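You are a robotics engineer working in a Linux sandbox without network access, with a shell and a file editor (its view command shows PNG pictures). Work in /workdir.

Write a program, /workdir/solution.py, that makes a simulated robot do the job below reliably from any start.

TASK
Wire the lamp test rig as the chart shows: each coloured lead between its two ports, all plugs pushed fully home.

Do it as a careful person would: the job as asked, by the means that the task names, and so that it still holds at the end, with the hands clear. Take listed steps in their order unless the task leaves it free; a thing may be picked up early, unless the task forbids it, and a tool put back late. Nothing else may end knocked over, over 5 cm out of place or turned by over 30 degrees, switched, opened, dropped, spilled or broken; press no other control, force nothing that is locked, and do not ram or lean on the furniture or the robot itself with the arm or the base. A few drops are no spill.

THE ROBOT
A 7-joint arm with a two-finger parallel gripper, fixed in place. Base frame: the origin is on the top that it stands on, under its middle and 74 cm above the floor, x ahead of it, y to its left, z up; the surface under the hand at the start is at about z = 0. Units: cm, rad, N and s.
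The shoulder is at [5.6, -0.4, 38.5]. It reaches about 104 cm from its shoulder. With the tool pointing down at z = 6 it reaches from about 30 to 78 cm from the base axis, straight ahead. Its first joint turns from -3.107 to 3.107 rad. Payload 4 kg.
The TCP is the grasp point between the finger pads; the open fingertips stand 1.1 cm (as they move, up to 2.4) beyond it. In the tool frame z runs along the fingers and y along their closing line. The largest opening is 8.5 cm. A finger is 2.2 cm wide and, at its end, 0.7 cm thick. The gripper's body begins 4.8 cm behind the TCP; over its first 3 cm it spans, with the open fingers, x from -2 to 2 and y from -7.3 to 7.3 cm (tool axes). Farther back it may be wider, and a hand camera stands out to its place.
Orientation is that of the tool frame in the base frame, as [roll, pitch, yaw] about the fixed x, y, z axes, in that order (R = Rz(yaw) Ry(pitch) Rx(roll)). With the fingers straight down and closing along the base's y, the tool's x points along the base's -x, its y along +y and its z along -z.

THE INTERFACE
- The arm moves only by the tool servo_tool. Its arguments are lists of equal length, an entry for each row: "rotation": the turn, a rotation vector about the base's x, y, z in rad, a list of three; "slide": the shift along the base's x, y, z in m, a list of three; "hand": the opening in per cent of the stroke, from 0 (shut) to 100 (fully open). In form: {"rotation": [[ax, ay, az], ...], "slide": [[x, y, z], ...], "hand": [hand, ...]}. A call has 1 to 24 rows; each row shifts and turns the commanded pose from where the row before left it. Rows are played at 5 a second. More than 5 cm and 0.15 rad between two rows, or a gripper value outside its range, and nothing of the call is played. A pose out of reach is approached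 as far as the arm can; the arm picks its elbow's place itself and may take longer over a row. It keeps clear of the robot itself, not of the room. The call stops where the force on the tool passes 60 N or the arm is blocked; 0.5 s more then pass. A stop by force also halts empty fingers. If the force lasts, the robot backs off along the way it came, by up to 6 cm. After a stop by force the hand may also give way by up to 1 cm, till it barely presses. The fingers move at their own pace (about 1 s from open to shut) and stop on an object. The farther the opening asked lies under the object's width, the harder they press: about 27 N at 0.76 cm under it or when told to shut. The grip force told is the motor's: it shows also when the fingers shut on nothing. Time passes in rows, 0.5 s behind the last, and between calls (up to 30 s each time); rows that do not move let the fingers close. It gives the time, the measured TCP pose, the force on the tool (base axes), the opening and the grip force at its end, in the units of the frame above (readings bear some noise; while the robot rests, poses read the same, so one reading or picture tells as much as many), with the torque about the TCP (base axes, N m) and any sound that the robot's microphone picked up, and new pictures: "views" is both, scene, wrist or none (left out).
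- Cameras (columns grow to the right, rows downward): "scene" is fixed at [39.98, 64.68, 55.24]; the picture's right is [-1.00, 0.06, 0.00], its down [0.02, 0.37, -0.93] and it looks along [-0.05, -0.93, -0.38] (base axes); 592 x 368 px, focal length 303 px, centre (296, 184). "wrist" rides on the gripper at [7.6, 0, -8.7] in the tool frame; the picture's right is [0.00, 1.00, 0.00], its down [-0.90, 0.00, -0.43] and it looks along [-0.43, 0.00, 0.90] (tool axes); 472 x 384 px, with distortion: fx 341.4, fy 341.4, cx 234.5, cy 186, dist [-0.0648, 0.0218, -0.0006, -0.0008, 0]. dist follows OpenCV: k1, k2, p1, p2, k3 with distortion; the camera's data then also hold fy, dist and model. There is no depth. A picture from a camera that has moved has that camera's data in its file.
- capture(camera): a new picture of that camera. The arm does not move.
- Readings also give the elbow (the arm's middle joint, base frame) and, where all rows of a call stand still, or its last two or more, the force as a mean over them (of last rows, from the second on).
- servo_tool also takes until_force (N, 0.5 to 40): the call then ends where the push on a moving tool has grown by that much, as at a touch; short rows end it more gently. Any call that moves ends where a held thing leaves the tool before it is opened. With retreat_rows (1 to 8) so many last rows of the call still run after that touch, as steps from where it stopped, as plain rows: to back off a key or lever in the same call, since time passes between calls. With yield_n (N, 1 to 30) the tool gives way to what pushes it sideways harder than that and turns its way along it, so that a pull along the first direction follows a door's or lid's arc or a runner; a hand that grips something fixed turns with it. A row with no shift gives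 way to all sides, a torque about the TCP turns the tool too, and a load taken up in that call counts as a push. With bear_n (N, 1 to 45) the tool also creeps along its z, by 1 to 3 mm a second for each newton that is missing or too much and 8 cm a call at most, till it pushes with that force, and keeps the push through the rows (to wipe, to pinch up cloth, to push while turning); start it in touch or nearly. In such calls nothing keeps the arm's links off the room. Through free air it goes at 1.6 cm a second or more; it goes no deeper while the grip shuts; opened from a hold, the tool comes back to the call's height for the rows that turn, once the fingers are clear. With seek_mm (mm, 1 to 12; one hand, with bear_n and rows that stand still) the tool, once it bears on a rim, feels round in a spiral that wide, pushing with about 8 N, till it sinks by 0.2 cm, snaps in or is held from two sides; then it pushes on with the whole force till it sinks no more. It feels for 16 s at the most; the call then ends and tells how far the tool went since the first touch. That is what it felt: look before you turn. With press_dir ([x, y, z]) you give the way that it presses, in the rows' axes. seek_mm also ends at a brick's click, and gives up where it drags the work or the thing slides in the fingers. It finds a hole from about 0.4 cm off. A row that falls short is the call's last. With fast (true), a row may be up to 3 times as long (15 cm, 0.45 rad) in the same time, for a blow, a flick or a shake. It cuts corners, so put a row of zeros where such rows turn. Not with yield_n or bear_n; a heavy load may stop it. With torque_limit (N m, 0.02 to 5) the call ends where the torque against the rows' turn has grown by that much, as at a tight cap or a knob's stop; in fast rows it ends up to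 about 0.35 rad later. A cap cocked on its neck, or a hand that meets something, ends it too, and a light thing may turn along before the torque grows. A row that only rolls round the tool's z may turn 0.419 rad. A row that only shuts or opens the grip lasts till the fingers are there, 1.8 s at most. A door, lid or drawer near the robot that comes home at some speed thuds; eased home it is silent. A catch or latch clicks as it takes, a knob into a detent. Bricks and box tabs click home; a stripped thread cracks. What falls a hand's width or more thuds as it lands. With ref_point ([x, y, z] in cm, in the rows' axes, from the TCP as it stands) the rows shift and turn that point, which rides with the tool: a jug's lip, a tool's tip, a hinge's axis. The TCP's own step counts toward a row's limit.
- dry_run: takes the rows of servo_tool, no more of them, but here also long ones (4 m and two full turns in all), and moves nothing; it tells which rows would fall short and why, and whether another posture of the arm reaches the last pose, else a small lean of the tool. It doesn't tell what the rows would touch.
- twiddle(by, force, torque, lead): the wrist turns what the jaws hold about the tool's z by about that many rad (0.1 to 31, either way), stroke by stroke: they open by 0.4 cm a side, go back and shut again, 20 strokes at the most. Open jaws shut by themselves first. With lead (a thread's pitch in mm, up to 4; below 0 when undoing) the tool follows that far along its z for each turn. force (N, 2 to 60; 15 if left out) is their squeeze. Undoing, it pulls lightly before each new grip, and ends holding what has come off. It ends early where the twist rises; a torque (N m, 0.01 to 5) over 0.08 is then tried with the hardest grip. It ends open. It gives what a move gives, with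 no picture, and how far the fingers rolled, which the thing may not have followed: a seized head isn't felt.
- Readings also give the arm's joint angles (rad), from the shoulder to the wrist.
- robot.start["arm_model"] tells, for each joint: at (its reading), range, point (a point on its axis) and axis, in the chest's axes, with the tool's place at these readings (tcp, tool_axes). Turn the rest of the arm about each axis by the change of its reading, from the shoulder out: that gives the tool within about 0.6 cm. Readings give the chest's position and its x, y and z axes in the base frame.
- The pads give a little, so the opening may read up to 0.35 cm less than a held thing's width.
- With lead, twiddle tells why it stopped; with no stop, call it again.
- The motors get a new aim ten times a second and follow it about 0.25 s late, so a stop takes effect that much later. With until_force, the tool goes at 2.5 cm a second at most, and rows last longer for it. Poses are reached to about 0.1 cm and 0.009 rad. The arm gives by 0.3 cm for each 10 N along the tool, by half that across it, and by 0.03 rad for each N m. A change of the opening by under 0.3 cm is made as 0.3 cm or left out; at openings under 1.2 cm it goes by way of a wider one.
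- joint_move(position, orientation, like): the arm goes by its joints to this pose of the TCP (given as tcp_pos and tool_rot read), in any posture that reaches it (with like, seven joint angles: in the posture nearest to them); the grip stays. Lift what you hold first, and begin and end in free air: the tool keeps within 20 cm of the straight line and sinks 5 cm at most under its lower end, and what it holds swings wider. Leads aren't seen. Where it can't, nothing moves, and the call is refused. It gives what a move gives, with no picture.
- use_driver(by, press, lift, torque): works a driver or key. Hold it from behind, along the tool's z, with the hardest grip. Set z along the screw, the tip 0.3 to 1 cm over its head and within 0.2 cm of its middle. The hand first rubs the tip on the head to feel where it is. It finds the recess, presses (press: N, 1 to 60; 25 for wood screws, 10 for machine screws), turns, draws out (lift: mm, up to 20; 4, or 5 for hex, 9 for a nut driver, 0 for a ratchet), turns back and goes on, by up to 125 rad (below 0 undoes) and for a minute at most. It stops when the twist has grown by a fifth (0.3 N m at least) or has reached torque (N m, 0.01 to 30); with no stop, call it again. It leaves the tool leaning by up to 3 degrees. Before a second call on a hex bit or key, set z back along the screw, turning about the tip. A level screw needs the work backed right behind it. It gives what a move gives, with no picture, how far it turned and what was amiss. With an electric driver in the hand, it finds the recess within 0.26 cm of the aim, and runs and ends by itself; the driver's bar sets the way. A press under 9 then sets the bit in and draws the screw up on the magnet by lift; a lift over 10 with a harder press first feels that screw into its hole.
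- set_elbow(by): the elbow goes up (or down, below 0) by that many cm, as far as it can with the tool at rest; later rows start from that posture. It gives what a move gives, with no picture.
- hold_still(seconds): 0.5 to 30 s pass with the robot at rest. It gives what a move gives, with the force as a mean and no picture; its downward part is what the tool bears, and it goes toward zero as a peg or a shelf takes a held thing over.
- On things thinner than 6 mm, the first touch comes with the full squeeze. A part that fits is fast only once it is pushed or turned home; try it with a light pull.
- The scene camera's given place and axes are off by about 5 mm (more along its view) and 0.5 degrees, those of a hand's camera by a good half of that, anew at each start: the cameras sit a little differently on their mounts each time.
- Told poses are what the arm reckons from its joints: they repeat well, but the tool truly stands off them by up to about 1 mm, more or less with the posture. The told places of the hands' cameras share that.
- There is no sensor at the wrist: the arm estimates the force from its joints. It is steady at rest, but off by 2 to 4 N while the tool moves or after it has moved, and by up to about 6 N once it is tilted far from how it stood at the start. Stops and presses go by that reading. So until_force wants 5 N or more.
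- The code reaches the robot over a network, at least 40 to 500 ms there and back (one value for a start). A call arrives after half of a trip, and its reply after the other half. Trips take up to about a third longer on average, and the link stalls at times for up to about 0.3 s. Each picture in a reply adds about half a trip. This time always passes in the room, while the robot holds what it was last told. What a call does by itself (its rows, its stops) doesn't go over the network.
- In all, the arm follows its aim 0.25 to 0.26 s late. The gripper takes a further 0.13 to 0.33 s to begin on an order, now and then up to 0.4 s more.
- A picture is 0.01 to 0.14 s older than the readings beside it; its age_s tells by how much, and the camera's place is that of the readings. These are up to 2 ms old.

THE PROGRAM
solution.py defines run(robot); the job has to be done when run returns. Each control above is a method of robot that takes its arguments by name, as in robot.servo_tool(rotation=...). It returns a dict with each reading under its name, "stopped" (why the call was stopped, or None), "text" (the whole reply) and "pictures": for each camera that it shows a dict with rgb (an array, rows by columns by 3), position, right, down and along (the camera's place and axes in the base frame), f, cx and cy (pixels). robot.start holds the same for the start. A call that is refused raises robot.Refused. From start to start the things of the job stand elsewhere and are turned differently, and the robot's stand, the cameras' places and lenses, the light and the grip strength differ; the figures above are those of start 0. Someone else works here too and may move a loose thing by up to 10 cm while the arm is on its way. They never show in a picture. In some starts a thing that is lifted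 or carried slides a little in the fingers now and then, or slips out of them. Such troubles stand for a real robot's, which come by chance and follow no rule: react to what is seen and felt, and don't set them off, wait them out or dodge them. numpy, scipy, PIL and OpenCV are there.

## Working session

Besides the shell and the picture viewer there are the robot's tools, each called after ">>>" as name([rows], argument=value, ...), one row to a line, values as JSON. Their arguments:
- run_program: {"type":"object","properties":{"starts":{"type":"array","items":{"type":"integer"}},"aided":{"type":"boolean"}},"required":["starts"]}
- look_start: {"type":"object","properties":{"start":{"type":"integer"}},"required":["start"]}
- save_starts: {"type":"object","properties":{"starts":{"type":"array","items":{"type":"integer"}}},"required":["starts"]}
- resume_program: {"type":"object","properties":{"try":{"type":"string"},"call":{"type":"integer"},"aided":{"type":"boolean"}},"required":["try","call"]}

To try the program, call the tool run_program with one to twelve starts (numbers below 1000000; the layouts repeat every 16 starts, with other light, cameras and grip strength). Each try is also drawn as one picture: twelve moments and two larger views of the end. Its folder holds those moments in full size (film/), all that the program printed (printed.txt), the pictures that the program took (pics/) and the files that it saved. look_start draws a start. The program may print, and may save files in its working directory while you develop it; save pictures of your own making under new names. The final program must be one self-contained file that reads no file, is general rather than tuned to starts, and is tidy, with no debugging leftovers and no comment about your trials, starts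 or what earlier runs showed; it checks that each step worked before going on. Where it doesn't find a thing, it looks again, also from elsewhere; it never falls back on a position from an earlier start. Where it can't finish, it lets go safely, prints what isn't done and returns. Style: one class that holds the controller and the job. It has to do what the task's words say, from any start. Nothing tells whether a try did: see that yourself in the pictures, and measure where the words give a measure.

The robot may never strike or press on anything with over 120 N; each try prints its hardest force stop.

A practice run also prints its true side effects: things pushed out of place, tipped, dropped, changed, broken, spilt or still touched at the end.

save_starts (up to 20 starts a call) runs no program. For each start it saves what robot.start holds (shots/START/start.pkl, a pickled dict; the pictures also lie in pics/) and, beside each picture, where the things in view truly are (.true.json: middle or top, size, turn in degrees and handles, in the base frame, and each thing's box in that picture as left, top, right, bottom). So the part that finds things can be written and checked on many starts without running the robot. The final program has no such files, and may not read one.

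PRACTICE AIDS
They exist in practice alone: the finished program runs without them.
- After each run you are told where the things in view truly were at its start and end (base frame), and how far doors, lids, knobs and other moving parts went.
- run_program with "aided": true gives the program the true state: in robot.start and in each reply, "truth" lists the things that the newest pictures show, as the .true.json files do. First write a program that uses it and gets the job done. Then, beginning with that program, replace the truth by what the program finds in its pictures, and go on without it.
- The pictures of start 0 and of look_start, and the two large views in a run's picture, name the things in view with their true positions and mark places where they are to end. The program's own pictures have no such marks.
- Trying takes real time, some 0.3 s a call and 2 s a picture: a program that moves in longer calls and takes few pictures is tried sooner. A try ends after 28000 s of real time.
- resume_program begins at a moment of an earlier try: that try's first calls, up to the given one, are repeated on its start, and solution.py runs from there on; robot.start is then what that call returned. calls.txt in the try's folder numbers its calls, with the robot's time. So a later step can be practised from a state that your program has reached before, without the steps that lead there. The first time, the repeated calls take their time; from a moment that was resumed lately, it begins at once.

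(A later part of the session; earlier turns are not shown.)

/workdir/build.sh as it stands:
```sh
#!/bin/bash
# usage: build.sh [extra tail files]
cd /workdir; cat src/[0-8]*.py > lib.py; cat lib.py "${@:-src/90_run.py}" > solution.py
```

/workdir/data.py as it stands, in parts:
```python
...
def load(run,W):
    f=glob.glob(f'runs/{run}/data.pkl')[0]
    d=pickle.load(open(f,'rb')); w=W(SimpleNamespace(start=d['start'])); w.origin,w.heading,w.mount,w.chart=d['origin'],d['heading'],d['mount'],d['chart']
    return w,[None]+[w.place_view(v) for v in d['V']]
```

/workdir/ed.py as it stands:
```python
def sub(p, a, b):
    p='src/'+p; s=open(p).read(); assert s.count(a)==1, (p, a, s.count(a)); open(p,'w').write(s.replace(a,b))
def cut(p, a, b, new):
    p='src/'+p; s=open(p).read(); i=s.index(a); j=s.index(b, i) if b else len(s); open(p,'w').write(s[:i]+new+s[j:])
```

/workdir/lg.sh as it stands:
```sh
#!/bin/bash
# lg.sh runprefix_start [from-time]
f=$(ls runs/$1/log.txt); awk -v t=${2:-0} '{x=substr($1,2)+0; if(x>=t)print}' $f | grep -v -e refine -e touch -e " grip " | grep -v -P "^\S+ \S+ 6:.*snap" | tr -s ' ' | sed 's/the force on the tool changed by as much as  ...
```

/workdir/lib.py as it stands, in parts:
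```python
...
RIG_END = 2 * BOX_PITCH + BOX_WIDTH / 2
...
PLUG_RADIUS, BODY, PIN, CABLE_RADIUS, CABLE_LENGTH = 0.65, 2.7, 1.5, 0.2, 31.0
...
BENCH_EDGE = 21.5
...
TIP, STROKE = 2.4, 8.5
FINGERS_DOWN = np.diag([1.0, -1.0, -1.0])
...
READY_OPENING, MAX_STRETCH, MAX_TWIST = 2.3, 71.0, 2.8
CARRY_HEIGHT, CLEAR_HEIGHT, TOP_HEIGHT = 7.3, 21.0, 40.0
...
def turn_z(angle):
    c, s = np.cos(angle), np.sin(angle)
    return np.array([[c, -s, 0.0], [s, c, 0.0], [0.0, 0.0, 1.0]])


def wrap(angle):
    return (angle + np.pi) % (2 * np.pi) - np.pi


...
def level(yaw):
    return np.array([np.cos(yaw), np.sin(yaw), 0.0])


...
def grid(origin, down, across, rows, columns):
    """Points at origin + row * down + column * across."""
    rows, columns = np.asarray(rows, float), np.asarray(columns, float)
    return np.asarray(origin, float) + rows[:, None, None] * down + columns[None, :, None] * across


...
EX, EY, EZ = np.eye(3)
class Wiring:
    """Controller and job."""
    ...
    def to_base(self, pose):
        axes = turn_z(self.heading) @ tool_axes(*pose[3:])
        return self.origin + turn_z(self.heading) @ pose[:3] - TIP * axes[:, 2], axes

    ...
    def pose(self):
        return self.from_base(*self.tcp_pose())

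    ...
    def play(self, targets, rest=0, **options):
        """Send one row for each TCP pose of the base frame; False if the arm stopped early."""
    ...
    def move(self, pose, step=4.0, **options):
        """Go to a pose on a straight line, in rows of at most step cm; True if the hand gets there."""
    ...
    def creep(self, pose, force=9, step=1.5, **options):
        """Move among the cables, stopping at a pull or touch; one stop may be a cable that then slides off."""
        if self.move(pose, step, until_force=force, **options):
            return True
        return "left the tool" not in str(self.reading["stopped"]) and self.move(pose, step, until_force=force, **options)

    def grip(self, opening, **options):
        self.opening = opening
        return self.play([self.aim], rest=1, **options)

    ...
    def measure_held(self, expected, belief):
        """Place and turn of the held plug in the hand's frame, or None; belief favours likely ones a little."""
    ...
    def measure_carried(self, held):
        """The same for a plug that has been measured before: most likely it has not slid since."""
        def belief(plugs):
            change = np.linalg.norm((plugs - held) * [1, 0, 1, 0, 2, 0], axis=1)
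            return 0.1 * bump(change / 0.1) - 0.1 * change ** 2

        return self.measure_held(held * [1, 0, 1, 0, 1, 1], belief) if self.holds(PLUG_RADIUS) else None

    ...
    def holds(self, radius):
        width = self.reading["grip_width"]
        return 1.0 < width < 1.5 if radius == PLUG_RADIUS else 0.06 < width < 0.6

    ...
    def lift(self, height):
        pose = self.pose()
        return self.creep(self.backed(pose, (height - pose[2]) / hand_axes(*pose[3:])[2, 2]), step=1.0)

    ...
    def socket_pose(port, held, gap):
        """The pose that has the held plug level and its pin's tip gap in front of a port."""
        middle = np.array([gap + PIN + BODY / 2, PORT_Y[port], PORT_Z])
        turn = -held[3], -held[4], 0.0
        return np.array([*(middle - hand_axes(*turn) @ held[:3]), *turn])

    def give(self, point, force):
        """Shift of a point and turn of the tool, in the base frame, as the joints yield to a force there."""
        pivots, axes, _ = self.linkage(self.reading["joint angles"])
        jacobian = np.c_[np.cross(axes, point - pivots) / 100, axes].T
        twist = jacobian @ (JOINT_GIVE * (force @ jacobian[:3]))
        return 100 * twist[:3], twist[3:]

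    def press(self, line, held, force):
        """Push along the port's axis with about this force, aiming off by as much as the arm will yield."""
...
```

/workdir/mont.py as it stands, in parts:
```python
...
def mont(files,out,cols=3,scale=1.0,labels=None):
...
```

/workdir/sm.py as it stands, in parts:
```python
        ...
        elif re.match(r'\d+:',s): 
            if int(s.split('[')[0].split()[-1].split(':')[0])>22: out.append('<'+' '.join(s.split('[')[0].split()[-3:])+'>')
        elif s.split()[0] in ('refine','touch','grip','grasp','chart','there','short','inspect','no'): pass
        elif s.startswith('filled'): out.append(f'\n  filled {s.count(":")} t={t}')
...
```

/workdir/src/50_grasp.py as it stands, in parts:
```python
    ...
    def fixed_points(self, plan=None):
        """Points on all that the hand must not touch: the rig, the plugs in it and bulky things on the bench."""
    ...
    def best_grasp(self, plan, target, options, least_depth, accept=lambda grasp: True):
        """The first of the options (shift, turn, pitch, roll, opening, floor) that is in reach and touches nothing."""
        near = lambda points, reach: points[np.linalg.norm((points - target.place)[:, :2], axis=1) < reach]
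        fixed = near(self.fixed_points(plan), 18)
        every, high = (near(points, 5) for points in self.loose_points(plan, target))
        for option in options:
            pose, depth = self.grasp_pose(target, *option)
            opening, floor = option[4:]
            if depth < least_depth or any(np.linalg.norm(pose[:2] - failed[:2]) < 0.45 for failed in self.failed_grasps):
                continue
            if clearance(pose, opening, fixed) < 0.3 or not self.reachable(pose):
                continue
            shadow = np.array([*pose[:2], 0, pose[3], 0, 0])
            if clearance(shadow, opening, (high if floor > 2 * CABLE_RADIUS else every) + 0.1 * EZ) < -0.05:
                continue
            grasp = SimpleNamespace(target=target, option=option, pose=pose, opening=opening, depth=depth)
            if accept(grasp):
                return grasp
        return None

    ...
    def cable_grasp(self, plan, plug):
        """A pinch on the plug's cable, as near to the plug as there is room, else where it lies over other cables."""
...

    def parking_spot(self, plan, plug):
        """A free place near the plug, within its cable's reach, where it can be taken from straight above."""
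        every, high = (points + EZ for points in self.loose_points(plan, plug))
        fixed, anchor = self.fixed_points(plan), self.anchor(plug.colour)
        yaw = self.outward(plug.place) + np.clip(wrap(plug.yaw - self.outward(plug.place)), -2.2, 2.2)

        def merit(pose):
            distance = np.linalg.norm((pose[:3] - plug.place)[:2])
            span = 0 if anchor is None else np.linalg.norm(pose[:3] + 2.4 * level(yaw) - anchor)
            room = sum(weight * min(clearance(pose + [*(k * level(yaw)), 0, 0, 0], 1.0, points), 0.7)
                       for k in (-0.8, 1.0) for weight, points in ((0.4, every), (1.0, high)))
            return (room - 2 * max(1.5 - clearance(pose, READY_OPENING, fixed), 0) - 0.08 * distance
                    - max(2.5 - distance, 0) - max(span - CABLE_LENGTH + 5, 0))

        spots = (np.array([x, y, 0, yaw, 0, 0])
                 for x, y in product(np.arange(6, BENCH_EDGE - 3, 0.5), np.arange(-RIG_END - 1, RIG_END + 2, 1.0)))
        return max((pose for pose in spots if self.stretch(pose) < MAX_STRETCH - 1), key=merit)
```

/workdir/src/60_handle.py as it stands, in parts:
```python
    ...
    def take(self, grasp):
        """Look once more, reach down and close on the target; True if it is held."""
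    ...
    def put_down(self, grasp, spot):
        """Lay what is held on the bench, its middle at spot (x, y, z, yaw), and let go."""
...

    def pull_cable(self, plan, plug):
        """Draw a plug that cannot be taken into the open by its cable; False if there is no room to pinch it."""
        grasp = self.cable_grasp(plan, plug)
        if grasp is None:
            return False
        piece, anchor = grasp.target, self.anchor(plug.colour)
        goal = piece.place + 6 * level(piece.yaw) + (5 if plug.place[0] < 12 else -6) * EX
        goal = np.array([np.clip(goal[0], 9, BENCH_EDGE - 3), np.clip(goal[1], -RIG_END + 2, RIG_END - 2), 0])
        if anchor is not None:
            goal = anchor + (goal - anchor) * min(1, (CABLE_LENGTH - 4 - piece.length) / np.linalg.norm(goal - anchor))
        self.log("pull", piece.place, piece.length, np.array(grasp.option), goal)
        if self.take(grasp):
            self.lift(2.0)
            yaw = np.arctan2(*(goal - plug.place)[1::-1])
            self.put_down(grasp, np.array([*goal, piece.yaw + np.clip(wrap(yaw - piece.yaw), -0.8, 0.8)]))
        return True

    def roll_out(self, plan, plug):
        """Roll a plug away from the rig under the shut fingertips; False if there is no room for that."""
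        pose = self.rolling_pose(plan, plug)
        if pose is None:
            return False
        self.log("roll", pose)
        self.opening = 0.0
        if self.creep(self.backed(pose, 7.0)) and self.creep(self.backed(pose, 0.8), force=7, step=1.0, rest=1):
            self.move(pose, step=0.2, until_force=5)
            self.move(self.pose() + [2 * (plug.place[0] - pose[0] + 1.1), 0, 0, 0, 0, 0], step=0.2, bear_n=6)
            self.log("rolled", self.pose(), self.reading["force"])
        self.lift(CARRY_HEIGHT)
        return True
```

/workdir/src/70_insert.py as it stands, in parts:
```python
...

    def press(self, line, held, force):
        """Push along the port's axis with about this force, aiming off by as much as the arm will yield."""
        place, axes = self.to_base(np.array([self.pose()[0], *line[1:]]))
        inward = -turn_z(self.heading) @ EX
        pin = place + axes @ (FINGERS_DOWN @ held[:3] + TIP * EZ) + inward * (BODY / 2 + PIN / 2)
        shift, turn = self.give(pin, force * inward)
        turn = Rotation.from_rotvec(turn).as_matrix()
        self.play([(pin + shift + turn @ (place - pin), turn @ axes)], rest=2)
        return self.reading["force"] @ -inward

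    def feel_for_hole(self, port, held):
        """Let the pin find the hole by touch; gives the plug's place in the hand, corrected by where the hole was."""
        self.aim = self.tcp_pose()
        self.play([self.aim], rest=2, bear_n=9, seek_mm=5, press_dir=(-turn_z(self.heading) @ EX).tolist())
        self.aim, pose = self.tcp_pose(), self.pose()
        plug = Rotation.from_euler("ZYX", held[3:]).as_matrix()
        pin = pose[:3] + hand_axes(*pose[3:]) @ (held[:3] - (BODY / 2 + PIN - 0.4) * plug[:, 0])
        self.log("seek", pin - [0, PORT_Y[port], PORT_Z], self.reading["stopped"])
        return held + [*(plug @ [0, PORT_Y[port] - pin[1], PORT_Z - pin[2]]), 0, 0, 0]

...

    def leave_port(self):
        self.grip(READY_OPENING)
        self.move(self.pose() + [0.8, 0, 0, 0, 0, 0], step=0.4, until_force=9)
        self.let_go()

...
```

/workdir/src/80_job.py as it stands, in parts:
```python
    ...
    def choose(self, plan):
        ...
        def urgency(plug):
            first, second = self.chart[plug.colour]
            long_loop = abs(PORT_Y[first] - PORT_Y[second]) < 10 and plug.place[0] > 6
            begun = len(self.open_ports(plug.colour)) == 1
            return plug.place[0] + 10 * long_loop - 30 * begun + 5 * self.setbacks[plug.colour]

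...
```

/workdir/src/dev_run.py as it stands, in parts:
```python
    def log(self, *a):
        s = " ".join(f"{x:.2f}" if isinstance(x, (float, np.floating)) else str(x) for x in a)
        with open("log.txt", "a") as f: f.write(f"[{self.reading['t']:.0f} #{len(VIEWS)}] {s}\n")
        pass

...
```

```bash
cd /workdir && ./lg.sh 031_start100 40 | head -16 | cut -c1-200; echo; awk '{x=substr($1,2)+0; if(x>=300 && x<=440 || x>760)print}' runs/031_start105/log.txt | tr -s ' ' | sed 's/the force on the tool changed by as much as was asked[^[]*/force /; s/\[ /[/g; s/ \]/]/g' | grep -v -e there -e inspect | cut -c1-250
```

```text
[58 #11] == yellow 3 [10.15 -14.24 0.65] 2.13 0.86
[58 #11] grasp [0.45 0. 0.04 0. 2.3 0.43] 0.18
[65 #12] there 0.97 548
[71 #12] short 0.04
[74 #13] held [-0.6 0.12 0.22 -0. 0.02 0.01] margin 1.18 
[85 #14] held [-0.6 -0.09 0.24 0.01 0.03 -0.02] margin 1.18 
[105 #14] 6:5/0.19 8:3/0.54 11:5/0.96 14:12/1.00 17:15/1.02 20:17/1.04 22:19/1.15 24:22/1.15 26:24/1.16 28:24/1.22 30:27/1.24 [-1.
[106 #14] MISS [-1.23 -0. -0.16 -0. -0. -0.] [1.6, -1.8, -5.0]
[110 #15] held [-0.58 -0.11 0.24 -0. 0.03 -0.01] margin 1.15 
[126 #15] STOP stopped in row 3: it sank and bears again, or is held from two sides; the commanded pose i [2.52 -6.59 3.97 0. -0.0
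[126 #15] seek [-0.52 -0.01 -0.11] stopped in row 3: it sank and bears again, or is held from two sides; the commanded pose is now
[140 #15] 6:5/0.91 8:6/0.91 11:9/0.92 14:11/0.93 17:13/0.93 20:15/0.98 22:17/1.01 24:18/1.04 26:20/1.04 28:22/1.09 30:24/1.12 [-1.
[142 #15] MISS [-1.12 0.02 -0.01 0. -0. 0.] [-0.2, 0.4, -1.0]
[146 #16] held [-0.53 -0.1 0.33 -0. 0.03 -0.01] margin 1.16 
[158 #16] STOP stopped in row 3: it sank and bears again, or is held from two sides; the commanded pose i [2.5 -6.58 3.87 0. -0.04
[158 #16] seek [-0.49 0.02 -0.06] stopped in row 3: it sank and bears again, or is held from two sides; the commanded pose is now 

[318 #30] == yellow 6 [4.46 19.14 0.65] -0.97 0.81
[318 #30] pull [6.37 16.33 0.2] 1 [0. 0. 0. 0. 1.5 0.02] [14.7 11.34 0.]
[329 #30] short 0.03
[330 #30] grip [-0.05 -0.04 0.03 -0. -0.01 -0.01] 0.25 25.40
[336 #30] STOP stopped in row 10: force [12.64 12.49 1.88 -0.71 0.01 -0.01] [-1.6, -4.3, 0.1]
[337 #30] STOP stopped in row 3: force [12.8 12.45 1.78 -0.68 0.01 -0.] [-1.2, -5.3, 0.7]
[348 #30] STOP stopped in row 5: force [11.21 12.03 10.36 -0.68 0.05 -0.04] [0.2, -6.4, -4.7]
[350 #30] STOP stopped in row 2: force [10.49 11.89 11.2 -0.68 0.07 -0.06] [0.9, -5.4, -3.3]
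[350 #30] snagged
[370 #32] == yellow 6 [9.94 14.64 0.65] -0.80 0.78
[370 #32] grasp [0.45 0. 0.04 0. 2.3 0.43] 0.18
[380 #33] short -0.02
[382 #33] grip [0.08 0.01 -0.01 -0.01 0. 0.01] 1.29 25.40
[383 #34] held [-0.58 0.07 0.34 -0. 0.08 0.03] margin 1.38 
[394 #35] held [-0.53 -0.02 0.33 -0. 0.09 -0.03] margin 0.95 
[410 #35] 6:3/0.47 8:6/0.58 11:6/0.87 14:12/0.96 17:15/1.01 20:18/1.06 22:20/1.06 24:21/1.12 26:25/1.13 [-1.13 0.03 -0.15 -0. -0. 0.] [-2.2, 24.5, -4.0]
[411 #35] MISS [-1.13 0.03 -0.16 -0. 0. 0.] [-1.8, 1.1, -2.3]
[415 #36] held [-0.55 -0.01 0.36 -0.01 0.07 -0.01] margin 1.06 
[429 #36] STOP stopped in row 3: it sank and bears again, or is held from two sides; the commanded pose i [2.39 6.77 3.65 0.01 -0.1 -0.01] [-0.7, -0.1, 0.8]
[429 #36] seek [-0.65 0.04 -0.31] stopped in row 3: it sank and bears again, or is held from two sides; the commanded pose is now the measured one
[437 #36] 6:6/1.05 8:7/1.04 11:9/1.06 14:11/1.15 17:15/1.18 20:12/1.61 [-1.61 0.01 -0.03 -0. 0. -0.] [-0.7, 16.8, -1.1]
[439 #36] HOME [-1.61 0. -0.03 -0. 0. 0.] [-0.3, 0.5, 1.5]
[762 #61] 6:6/0.34 8:5/0.70 11:11/0.82 14:14/0.91 17:17/0.97 20:19/1.13 22:22/1.15 24:24/1.15 [-1.15 -0.01 0.01 -0.01 -0.01 -0.01] [-1.9, 24.4, -3.5]
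[763 #61] MISS [-1.14 0.02 -0. 0. -0. -0.] [-0.5, 4.0, -0.6]
[766 #61] STOP stopped in row 9: force [2.19 15.52 3.64 0. 0.1 -0.01] [-1.5, 0.9, 0.6]
[766 #62] held [-0.32 -0.03 0.42 -0. -0.09 0.01] margin 1.38 
[768 #62] STOP stopped in row 4: force [2.24 15.53 3.64 0.01 0.1 -0.] [-0.8, -0.6, 1.6]
[775 #62] STOP stopped in row 3: it sank and bears again, or is held from two sides; the commanded pose i [2.34 15.52 3.77 0. 0.06 0.] [0.4, 0.8, 1.6]
[775 #62] seek [-0.4 -0.02 -0.07] stopped in row 3: it sank and bears again, or is held from two sides; the commanded pose is now the measured one
[787 #62] 6:7/0.81 8:7/0.81 11:10/0.85 14:12/0.89 17:14/0.95 20:16/1.09 22:19/1.15 24:20/1.18 26:24/1.19 28:25/1.20 [-1.2 -0.02 0.03 -0.01 -0. -0.] [-1.3, 24.9, -3.7]
[788 #62] MISS [-1.15 0.02 0.03 -0. -0. -0.] [0.1, 0.2, 1.5]
[791 #62] STOP stopped in row 9: force [3.06 15.56 3.82 -0. 0.11 0.] [0.0, 14.9, -2.1]
[791 #63] held [-0.14 -0.02 0.51 -0. -0.01 0.02] margin 1.50 
[800 #63] STOP stopped in row 3: it sank and bears again, or is held from two sides; the commanded pose i [2.22 15.56 3.78 0.01 -0.02 0.] [0.5, 1.1, 0.7]
[800 #63] seek [-0.38 0.02 0.01] stopped in row 3: it sank and bears again, or is held from two sides; the commanded pose is now the measured one
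[812 #63] 6:6/0.79 8:6/0.79 11:10/0.79 14:11/0.82 17:14/0.88 20:16/1.03 22:19/1.09 24:21/1.12 26:21/1.30 [-1.3 -0.02 0.02 -0.01 -0. -0.] [-1.2, 16.8, -2.1]
[813 #63] HOME [-1.22 -0.02 0.01 -0.01 -0. -0.] [-0.5, 1.6, 0.5]
[835 #65] == green 7 [18.72 -11.34 0.65] 1.74 0.87
[835 #65] grasp [0.45 0. 0.04 0. 2.3 0.1] 0.51
[848 #66] short 0.02
[849 #66] grip [0.01 -0.01 0.03 0.01 0.01 0.] 1.29 25.60
[850 #67] held [-0.3 -0.06 0.47 -0. -0.05 -0.01] margin 1.42 
[868 #68] held [-0.14 -0.03 0.52 0.01 -0.05 -0.] margin 1.57 
[880 #68] 6:5/0.37 8:4/0.78 11:10/0.92 14:13/0.98 17:11/1.39 [-1.39 -0.02 0.04 -0. 0. 0.] [-0.5, 18.4, -2.7]
[882 #68] HOME [-1.39 -0.01 0.02 0. 0.01 0.] [0.1, 1.6, -0.3]
[929 #74] gaps {4: 0.06, 9: 0.12, 3: -0.03, 6: -0.03, 5: -0.0, 1: 0.03, 0: -0.03, 2: -0.03, 8: 0.24, 7: -0.0}
[929 #74] reseat 8 0.24
[956 #74] 6:4/1.30 8:5/1.29 11:8/1.30 14:11/1.31 17:14/1.31 20:16/1.35 22:18/1.36 24:19/1.37 26:21/1.38 28:23/1.40 30:25/1.42 [-1.42 0.04 0.07 -0. 0. 0.] [-3.2, 25.3, 1.3]
[957 #74] MISS [-1.38 0.06 0.06 0. 0. 0.] [-1.7, -1.2, 3.6]
[1003 #79] gaps {4: 0.03, 9: 0.09, 3: -0.03, 6: -0.03, 5: -0.0, 1: -0.0, 0: -0.03, 2: -0.03, 8: 0.21, 7: -0.03}
[1003 #79] reseat 8 0.21
[1031 #79] 6:5/1.32 8:7/1.33 11:9/1.33 14:12/1.33 17:14/1.33 20:17/1.37 22:21/1.37 24:21/1.39 26:23/1.39 28:24/1.41 30:26/1.47 [-1.47 0.02 0.09 -0.01 0. -0.] [-3.0, 25.7, 0.4]
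[1032 #79] MISS [-1.45 0.05 0.09 -0. 0. 0.] [-1.0, 0.1, 2.7]
[1079 #84] gaps {4: 0.06, 9: 0.15, 3: -0.03, 6: -0.03, 5: -0.03, 1: -0.0, 0: -0.0, 2: -0.0, 8: 0.21, 7: -0.03}
[1079 #84] reseat 9 0.15
[1106 #84] 6:6/1.35 8:7/1.35 11:9/1.46 14:13/1.46 17:15/1.46 20:18/1.46 22:18/1.46 24:21/1.47 26:22/1.49 28:23/1.56 30:23/1.76 [-1.76 0.03 0.08 -0. 0. 0.] [-3.6, 23.2, 0.6]
[1108 #84] MISS [-1.76 0.04 0.09 -0. -0. 0.] [-2.5, 0.1, 3.0]
[1114 #84] STOP stopped in row 4: force [2.29 19.76 5.72 -0. 0.04 0.01] [-0.8, -2.0, -0.8]
[1115 #84] reseat 8 0.21
[1145 #84] 6:4/1.25 8:5/1.24 11:8/1.23 14:9/1.27 17:12/1.34 20:11/1.77 22:18/1.76 24:20/1.76 26:23/1.76 28:24/1.78 [-1.78 0.01 0.05 -0. -0. 0.] [-5.2, 24.2, -0.4]
[1146 #84] MISS [-1.77 0.03 0.04 0. -0. 0.01] [-3.0, -0.7, 1.2]
[1191 #89] gaps {4: 0.06, 9: -0.0, 3: -0.03, 6: -0.03, 5: -0.0, 1: -0.0, 0: -0.0, 2: -0.0, 8: -0.03, 7: -0.03}
[1196 #89] filled {4: 'blue', 9: 'blue', 3: 'yellow', 6: 'yellow', 5: 'black', 1: 'black', 0: 'red', 2: 'red', 8: 'green', 7: 'green'}
```

```bash
cd /workdir && cat > src/dev_jam.py <<'EOF'

class Stop(Exception): pass
def press2(self, line, held, force, mode):
    place, axes = self.to_base(np.array([self.pose()[0], *line[1:]]))
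    inward = -turn_z(self.heading) @ EX; side = np.cross(EZ, inward)
    pin = place + axes @ (FINGERS_DOWN @ held[:3] + TIP * EZ) + inward * (BODY / 2 + PIN / 2)
    shift, turn = self.give(pin, force * inward)
    ws = {"plain": [0 * EZ], "twist": [k * inward for k in (0, 0.07, 0.07, 0, -0.07, -0.07, 0)],
          "cone": [a * EZ + b * side for a, b in ((0, 0), (0.025, 0), (0.025, 0), (0, 0.04), (0, 0.04), (-0.025, 0), (-0.025, 0), (0, -0.04), (0, -0.04), (0, 0))]}[mode]
    turns = [Rotation.from_rotvec(turn + w).as_matrix() for w in ws]
    self.play([(pin + shift + t @ (place - pin), t @ axes) for t in turns], rest=2)
    return self.reading["force"] @ -inward
def _test(self, port, held):
    rng = np.random.default_rng(1)
    for trial in range(14):
        err = rng.normal(size=6) * [0, 0.05, 0.06, 0.025, 0.06, 0]
        for mode in ("plain", "twist", "cone"):
            h = held.copy(); h[3:5] += err[3:5]
            tip = lambda q: q[:3] - 2.4 * Rotation.from_euler("ZYX", q[3:]).as_matrix()[:, 0]
            h[:3] += tip(held) - tip(h) + err[:3]
            self.creep(self.socket_pose(port, h, 0.6), step=0.5, rest=2)
            self.move(self.socket_pose(port, h, -0.3), step=0.15, until_force=6, rest=2)
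            line, self.heard, tr, top = self.socket_pose(port, h, 0.0), "", [], 0
            for force in (6, 8, 11, 14, 17, 20, 22, 24, 26, 28):
                felt = press2(self, line, h, force, mode if force >= 14 else "plain"); depth = line[0] - self.pose()[0]; top = max(top, felt)
                tr.append(f"{force}:{felt:.0f}/{depth:.2f}")
                if "snap" in self.heard or felt > 24 or depth > PIN + 0.3 or (force >= 11 and depth < 0.4): break
            self.log("JAM", trial, mode, err[1:5], "snap" in self.heard, force, top, " ".join(tr[3:]))
            self.press(line, h, 0)
            if depth > 0.7:
                self.grip(READY_OPENING)
                new = np.array([-0.45, 0, 0.45, 0, -0.04, 0]); gap = 0.0 if "snap" in self.heard else 0.45
                self.move(self.socket_pose(port, new, gap - PIN), step=0.2, rest=2); self.grip(0.0); held = new
            self.move(self.socket_pose(port, held, 2.0), step=0.3, until_force=30, rest=2)
            m = self.measure_held(held, lambda p: 0 * p[:, 0]) if self.holds(PLUG_RADIUS) else None
            if m is None: self.log("lost it"); raise Stop
            held = m
    raise Stop
_plug_in = Wiring.plug_in
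def _pi(self, port, held):
    front = self.socket_pose(port, held, 2.0)
    self.lift(CARRY_HEIGHT); self.creep([*front[:2], CARRY_HEIGHT, *front[3:]], step=1.0); self.creep(front, step=0.8, rest=2)
    _test(self, port, self.measure_carried(held))
Wiring.plug_in = _pi
_run = run
def run(robot):
    try: _run(robot)
    except Stop: pass
EOF
./build.sh src/dev_run.py src/dev_jam.py; python -c "import solution"
```

```text
(no output)
```

>>> run_program(starts=[100,105])

```text
start 100: the program ran to its end; ended at 1184 s after 635 calls; force stops 0; side effects: yellow test plug a is still touched; picture: runs/032_start100/film.png
truly, at the start (base frame, cm): red test lead middle [54.6, 30.8, 0.4]; red banana plug middle [58.5, 13.2, 0.7], turned 33.0 degrees; red banana plug middle [54.0, 48.9, 0.7], turned -166.0 degrees; yellow test lead middle [47.9, 31.3, 0.4]; yellow banana plug middle [53.8, 14.5, 1.0], turned -14.0 degrees; yellow banana plug middle [46.4, 49.3, 0.7], turned -174.0 degrees; green test lead middle [62.1, 29.8, 0.3]; green banana plug middle [61.5, 11.6, 0.7], turned -26.0 degrees; green banana plug middle [62.6, 47.9, 0.7], turned -49.0 degrees; blue test lead middle [48.9, 23.7, 0.3]; blue banana plug middle [46.4, 5.8, 0.7], turned -167.0 degrees; blue banana plug middle [51.5, 41.7, 0.7], turned -154.0 degrees; black test lead middle [55.2, 23.9, 0.3]; black banana plug middle [52.9, 5.9, 0.7], turned -29.0 degrees; black banana plug middle [57.7, 41.9, 0.7], turned -32.0 degrees; copper wire reel middle [58.0, -0.4, 1.6], turned 90.0 degrees
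truly, at the end (base frame, cm): red test lead middle [54.6, 30.8, 0.4]; red banana plug middle [58.5, 13.2, 0.7], turned 33.0 degrees; red banana plug middle [54.0, 48.9, 0.7], turned -160.0 degrees; yellow test lead middle [52.4, 34.0, 1.4]; yellow banana plug middle [48.0, 22.0, 4.1], turned -139.0 degrees; yellow banana plug middle [46.4, 50.4, 0.7], turned 24.0 degrees; green test lead middle [62.1, 29.8, 0.3]; green banana plug middle [62.6, 47.9, 0.7], turned -49.0 degrees; blue test lead middle [48.9, 23.7, 0.3]; blue banana plug middle [46.4, 5.8, 0.7], turned -152.0 degrees; blue banana plug middle [51.6, 41.7, 0.7], turned -39.0 degrees; black test lead middle [55.3, 23.9, 0.3]; black banana plug middle [57.7, 41.9, 0.7], turned -59.0 degrees; flux tin middle [49.4, -2.0, 1.3], turned 90.0 degrees; address label middle [35.5, -7.5, 7.5], turned 90.0 degrees; diode box middle [49.0, -11.2, 1.4], turned 86.0 degrees

start 105: the program ran to its end; ended at 1124 s after 633 calls; force stops 0; side effects: blue test plug a is still touched; picture: runs/032_start105/film.png
truly, at the start (base frame, cm): red test lead middle [14.2, 59.0, 0.3]; red banana plug middle [32.3, 59.0, 0.7], turned 102.0 degrees; red banana plug middle [-3.9, 59.0, 0.7], turned 96.0 degrees; yellow test lead middle [14.7, 51.5, 0.3]; yellow banana plug middle [32.8, 51.6, 0.7], turned -80.0 degrees; yellow banana plug middle [-3.5, 51.4, 0.7], turned 57.0 degrees; green test lead middle [15.9, 66.7, 0.3]; green banana plug middle [34.0, 67.6, 0.7], turned 70.0 degrees; green banana plug middle [-2.3, 65.8, 0.7], turned 41.0 degrees; blue test lead middle [18.0, 55.9, 0.3]; blue banana plug middle [36.1, 55.9, 0.7], turned -120.0 degrees; blue banana plug middle [-0.1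, 55.9, 0.7], turned -91.0 degrees; black test lead middle [17.7, 62.1, 0.3]; black banana plug middle [35.9, 62.1, 0.7], turned 65.0 degrees; black banana plug middle [-0.5, 62.1, 0.7], turned 37.0 degrees; address label middle [52.5, 40.5, 7.5], turned -180.0 degrees
truly, at the end (base frame, cm): red test lead middle [14.2, 59.0, 0.3]; red banana plug middle [32.4, 59.0, 0.7], turned 66.0 degrees; red banana plug middle [-4.0, 59.0, 0.7], turned 78.0 degrees; yellow test lead middle [14.6, 52.8, 0.6]; yellow banana plug middle [32.8, 53.2, 0.7], turned -90.0 degrees; yellow banana plug middle [-3.5, 53.0, 0.7], turned 91.0 degrees; green test lead middle [15.9, 66.7, 0.3]; green banana plug middle [34.0, 67.6, 0.7], turned 70.0 degrees; green banana plug middle [-2.3, 65.8, 0.7], turned 41.0 degrees; blue test lead middle [9.6, 60.7, 1.4]; blue banana plug middle [18.0, 52.9, 4.1], turned -10.0 degrees; blue banana plug middle [-5.1, 54.3, 0.7], turned 121.0 degrees; black test lead middle [17.7, 62.1, 0.3]; black banana plug middle [35.9, 62.1, 0.7], turned 65.0 degrees; black banana plug middle [-0.5, 62.1, 0.7], turned 31.0 degrees; wiring chart middle [23.4, 26.4, 15.4], turned -177.0 degrees
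```

```bash
cd /workdir && for r in 032_start100 032_start105; do echo $r; grep -e JAM -e lost runs/$r/log.txt | cut -d' ' -f4- | tr -s ' ' | awk '{m=$2; e=$0; sub(/.*\[/,"",e); sub(/\].*/,"",e); r=$0; sub(/.*\] /,"",r); split(r,a," "); if(m=="plain") printf "\n%s [%s] ", $1, e; printf "| %s %s %s %.0f %s ", m, a[1], a[2], a[3], $NF}'; echo; done
```

```text
032_start100

0 [ 0.04 0.02 -0.03 0.05] | plain False 28 22 28:22/0.93 | twist True 24 18 24:15/1.39 | cone True 17 9 17:9/1.49 
1 [0.03 0.02 0.01 0. ] | plain True 20 15 20:13/1.44 | twist True 17 11 17:10/1.50 | cone True 17 12 17:9/1.45 
2 [-0.01 -0.03 0.01 0. ] | plain True 20 13 20:10/1.46 | twist True 17 11 17:10/1.43 | cone True 17 11 17:11/1.44 
3 [-0.01 0. -0.01 0.08] | plain False 28 25 28:25/0.76 | twist False 11 7 6.80 | cone True 20 11 20:10/1.49 
4 [-0.09 -0.01 -0.01 0.01] | plain True 20 13 20:12/1.40 | twist True 17 10 17:9/1.43 | cone True 14 9 14:7/1.30 
5 [-0.06 -0.02 0.05 0.04] | plain False 28 24 28:24/0.76 | twist False 28 23 28:23/1.10 | cone True 22 15 22:13/1.35 
6 [-0.08 0.01 0. -0.07] | plain False 28 24 28:24/0.97 | twist False 11 8 8.00 | cone True 17 9 17:9/1.41 
7 [-0.05 -0.01 0. 0. ] | plain False 28 25 28:25/1.09 | twist True 20 13 20:11/1.54 | cone True 14 8 14:7/1.34 
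8 [ 0.04 0.02 -0.02 0.04] | plain False 28 25 28:25/0.94 | twist True 17 11 17:10/1.32 | cone True 17 10 17:10/1.44 
9 [-0.05 0.05 -0. -0.07] | plain False 11 8 7.70 | twist False 28 22 28:22/0.88 | cone True 20 13 20:13/1.38 
10 [ 0.01 -0.06 -0.03 0.01] | plain True 24 18 24:16/1.44 | twist True 17 10 17:10/1.33 | cone True 14 10 14:8/1.40 
11 [ 0.04 -0.1 0.01 0.07] | plain False 28 23 28:23/0.73 | twist False 28 24 28:24/0.94 | cone False 11 9 9.00 
12 [ 0.04 0.02 0.02 -0.02] | plain True 26 20 26:18/1.36 | twist True 20 14 20:12/1.43 | cone True 17 9 17:9/1.37 
13 [-0.02 0.05 0. -0.1 ] | plain False 28 24 28:24/0.69 | twist False 28 23 28:23/1.05 | cone True 20 13 20:13/1.44 
032_start105

0 [ 0.04 0.02 -0.03 0.05] | plain False 28 26 28:26/0.92 | twist True 24 18 24:16/1.43 | cone True 17 11 17:11/1.40 
1 [0.03 0.02 0.01 0. ] | plain True 20 15 20:12/1.33 | twist True 14 10 14:7/1.36 | cone True 17 9 17:8/1.30 
2 [-0.01 -0.03 0.01 0. ] | plain True 17 13 17:11/1.39 | twist True 14 9 14:8/1.29 | cone True 14 11 14:8/1.38 
3 [-0.01 0. -0.01 0.08] | plain False 26 25 26:25/0.70 | twist True 26 20 26:20/1.43 | cone True 17 12 17:12/1.36 
4 [-0.09 -0.01 -0.01 0.01] | plain True 20 14 20:12/1.37 | twist True 14 10 14:7/1.38 | cone True 14 10 14:8/1.24 
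5 [-0.06 -0.02 0.05 0.04] | plain False 28 27 28:27/0.86 | twist True 22 18 22:16/1.41 | cone True 20 15 20:12/1.43 
6 [-0.08 0.01 0. -0.07] | plain True 26 22 26:18/1.44 | twist False 11 9 9.10 | cone True 17 9 17:9/1.42 
7 [-0.05 -0.01 0. 0. ] | plain True 17 14 17:12/1.36 | twist True 17 11 17:11/1.37 | cone True 14 10 14:8/1.30 
8 [ 0.04 0.02 -0.02 0.04] | plain False 26 25 26:25/0.91 | twist True 17 13 17:11/1.37 | cone True 17 11 17:11/1.36 
9 [-0.05 0.05 -0. -0.07] | plain False 26 25 26:25/0.69 | twist False 28 25 28:25/0.97 | cone True 17 10 17:9/1.44 
10 [ 0.01 -0.06 -0.03 0.01] | plain True 20 15 20:12/1.42 | twist True 17 11 17:10/1.37 | cone True 17 15 17:15/1.34 
11 [ 0.04 -0.1 0.01 0.07] | plain False 26 25 26:25/0.74 | twist False 26 25 26:25/0.96 | cone True 17 11 17:10/1.42 
12 [ 0.04 0.02 0.02 -0.02] | plain True 20 15 20:13/1.33 | twist True 20 14 20:12/1.35 | cone True 17 12 17:11/1.38 
13 [-0.02 0.05 0. -0.1 ] | plain False 26 25 26:25/0.70 | twist False 28 22 28:23/1.16 | cone False 11 10 9.50 
```

```bash
cd /workdir && python - <<'EOF'
from ed import *
cut('70_insert.py','    def press(self','    def feel_for_hole','''    def press(self, line, held, force, rock=True):
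        """Push along the port's axis with about this force, aiming off by as much as the arm will yield.

        Rocking the plug a little about its pin keeps the pin from wedging."""
        place, axes = self.to_base(np.array([self.pose()[0], *line[1:]]))
        inward = -turn_z(self.heading) @ EX
        pin = place + axes @ (FINGERS_DOWN @ held[:3] + TIP * EZ) + inward * (BODY / 2 + PIN / 2)
        shift, turn = self.give(pin, force * inward)
        leans = np.array([0.025 * EZ, 0.04 * np.cross(EZ, inward)])
        leans = [0 * EZ, *np.repeat([*leans, *-leans], 2 if rock else 0, axis=0), 0 * EZ]
        turns = Rotation.from_rotvec(turn + leans).as_matrix()
        self.play([(pin + shift + turn @ (place - pin), turn @ axes) for turn in turns], rest=2)
        return self.reading["force"] @ -inward

''')
cut('70_insert.py','        for force in (6, 8, 11','    def leave_port','''        for force in (6, 9, 12, 15, 18, 21, 24, 27):
            felt = self.press(line, held, force, rock=force > 6)
            depth = line[0] - self.pose()[0]
            self.trace.append(f"{force}:{felt:.0f}/{depth:.2f}")  # log
            if "snap" in self.heard or felt > 21 or depth > PIN + 0.3 or (force >= 12 and depth < 0.4):
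                break
        home = "snap" in self.heard
        if home:
            self.press(line, held, 15)
        self.log(" ".join(self.trace), self.pose() - line, self.reading["force"])
        self.press(line, held, 0, rock=False)
        self.log("HOME" if home else "MISS", self.pose() - line, self.reading["force"])
        return home

''')
EOF
./build.sh src/dev_run.py; python - <<'EOF'
from solution import *; from data import *
ims=[]
for run,idx in (('031_start101',(28,29,30,33)),('031_start106',(29,30,31,35)),('031_start103',(27,28,29,17))):
    w,V=load(run,Wiring); ims+=[bgr(V[i].rgb) for i in idx]
mont(ims,'v/a.png',4,.8)
EOF
./lg.sh 031_start101 300 | head -22; grep " grip " runs/031_start101/log.txt | sed -n 5,8p
```

```text
[311 #29] == blue 9 [7.97 18.31 0.65] -1.65 0.89
[311 #29] grasp [0.45 0. 0.04 0. 2.3 0.1] 0.51
[317 #30] there 0.97 549
[323 #30] STOP stopped in row 6: force [8.02 17.87 0.92 -1.65 0.04 -0.] [0.9, -0.9, -0.6]
[323 #30] short 0.78
[324 #30] take failed 0.89 1.00
[329 #30] no take
[350 #32] == blue 9 [8.28 18.32 0.65] -1.65 0.89
[350 #32] grasp [0.75 0. -0.06 0.04 1.9 0.1] 0.42
[356 #33] there 0.99 547
[361 #33] STOP stopped in row 6: force [8.25 17.59 0.94 -1.65 -0.06 0.04] [0.4, 0.1, 0.0]
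[361 #33] short 0.70
[363 #33] take failed 0.88 1.00
[368 #33] no take
[388 #35] == blue 9 [8.64 18.47 0.65] -1.65 0.89
[388 #35] grasp [1.7 0. 0. 0. 1.8 0.08] 0.57
[395 #36] there 0.99 404
[401 #36] short 0.02
[402 #36] park [7.5 21.25 0. -1.65 0. 0.]
[439 #38] == blue 9 [7.74 21.36 0.65] -1.62 0.89
[439 #38] grasp [0.45 0. 0.04 0. 2.3 0.1] 0.51
[446 #39] there 0.99 548
[324 #30] grip [ 0.03 -0.03  0.89 -0.   -0.   -0.  ] 1.00 26.90
[363 #33] grip [-0.02  0.07  0.88 -0.    0.    0.  ] 1.00 26.00
[402 #36] grip [ 0.01 -0.05  0.03 -0.01  0.    0.  ] 1.28 26.40
[453 #39] grip [ 0.   -0.06  0.35 -0.    0.   -0.  ] 1.28 27.00
```

View /workdir/v/a.png

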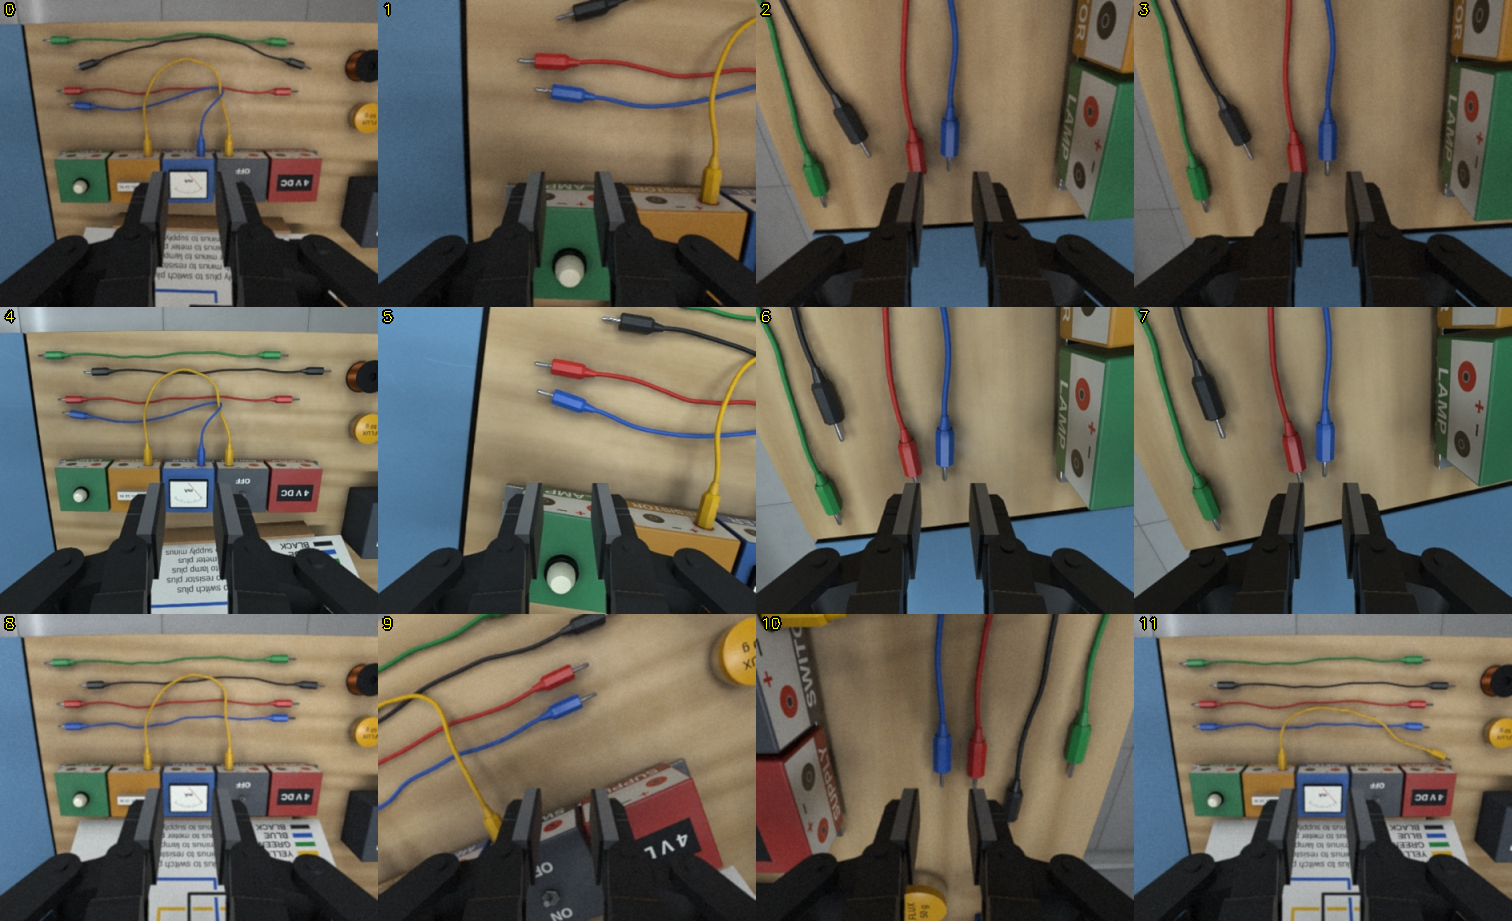

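```bash
cd /workdir && grep -H -e "lost" runs/03*/log.txt runs/029*/log.txt | head; grep -H "there 0.[0-6]" runs/03*/log.txt runs/029*/log.txt | awk -F: '{print $1}' | uniq -c; python - <<'EOF'
from ed import *
sub('50_grasp.py','''        fixed = near(self.fixed_points(plan), 18)
''','''        shoulders = [grid(plug.place + 0.25 * EZ, level(plug.yaw), level(plug.yaw + np.pi / 2), [-1, 0, 1], [-0.25, 0.25])
                     for plug in plan.plugs if plug is not target]
        fixed = near(np.concatenate([self.fixed_points(plan), np.reshape(shoulders, (-1, 3))]), 18)
''')
cut('60_handle.py','    def pull_cable','    def roll_out','''    def pull_cable(self, plan, plug):
        """Draw a plug that cannot be taken into the open by its cable; False if there is no room to pinch it."""
        grasp = self.cable_grasp(plan, plug)
        if grasp is None:
            return False
        piece, goal = grasp.target, self.pulling_goal(plan, plug, grasp.target)
        self.log("pull", piece.place, piece.length, np.array(grasp.option), goal)
        if self.take(grasp):
            self.lift(2.0)
            yaw = np.arctan2(*(goal - plug.place)[1::-1])
            self.put_down(grasp, np.array([*goal, piece.yaw + np.clip(wrap(yaw - piece.yaw), -0.8, 0.8)]))
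        return True

''')
sub('50_grasp.py','    def parking_spot','''    def pulling_goal(self, plan, plug, piece):
        """Where to draw a pinched piece of cable: onward and to the bench's middle, but not into a wired lead."""
        goal, anchor = piece.place + 6 * level(piece.yaw) + (5 if plug.place[0] < 12 else -6) * EX, self.anchor(plug.colour)
        goal = np.clip(goal, [9, -RIG_END + 2, 0], [BENCH_EDGE - 3, RIG_END - 2, 0])
        if anchor is not None:
            goal = anchor + (goal - anchor) * min(1, (CABLE_LENGTH - 4 - piece.length) / np.linalg.norm(goal - anchor))
        wired = [plan.cells[plan.colours[lead] > 0.6] for lead in set(self.filled.values()) - {plug.colour}]
        return next((point for point in np.linspace(piece.place, goal, 16)[5:]
                     if any(np.any(np.linalg.norm((cells - point)[:, :2], axis=1) < 1.8) for cells in wired)), goal)

    def parking_spot''')
sub('80_job.py','+ 5 * self.setbacks[plug.colour]','+ 5 * max(self.setbacks[plug.colour] - 2, 0)')
EOF
./build.sh src/dev_run.py; python -c "import solution"; sed -i "s/'there','short','inspect','no')/'there','short','inspect','spot','settle')/; s/>22: out.append/>21: out.append/" sm.py
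```

```text
      6 runs/030_start8/log.txt
      8 runs/031_start105/log.txt
      4 runs/029_start14/log.txt
      3 runs/029_start8/log.txt
```

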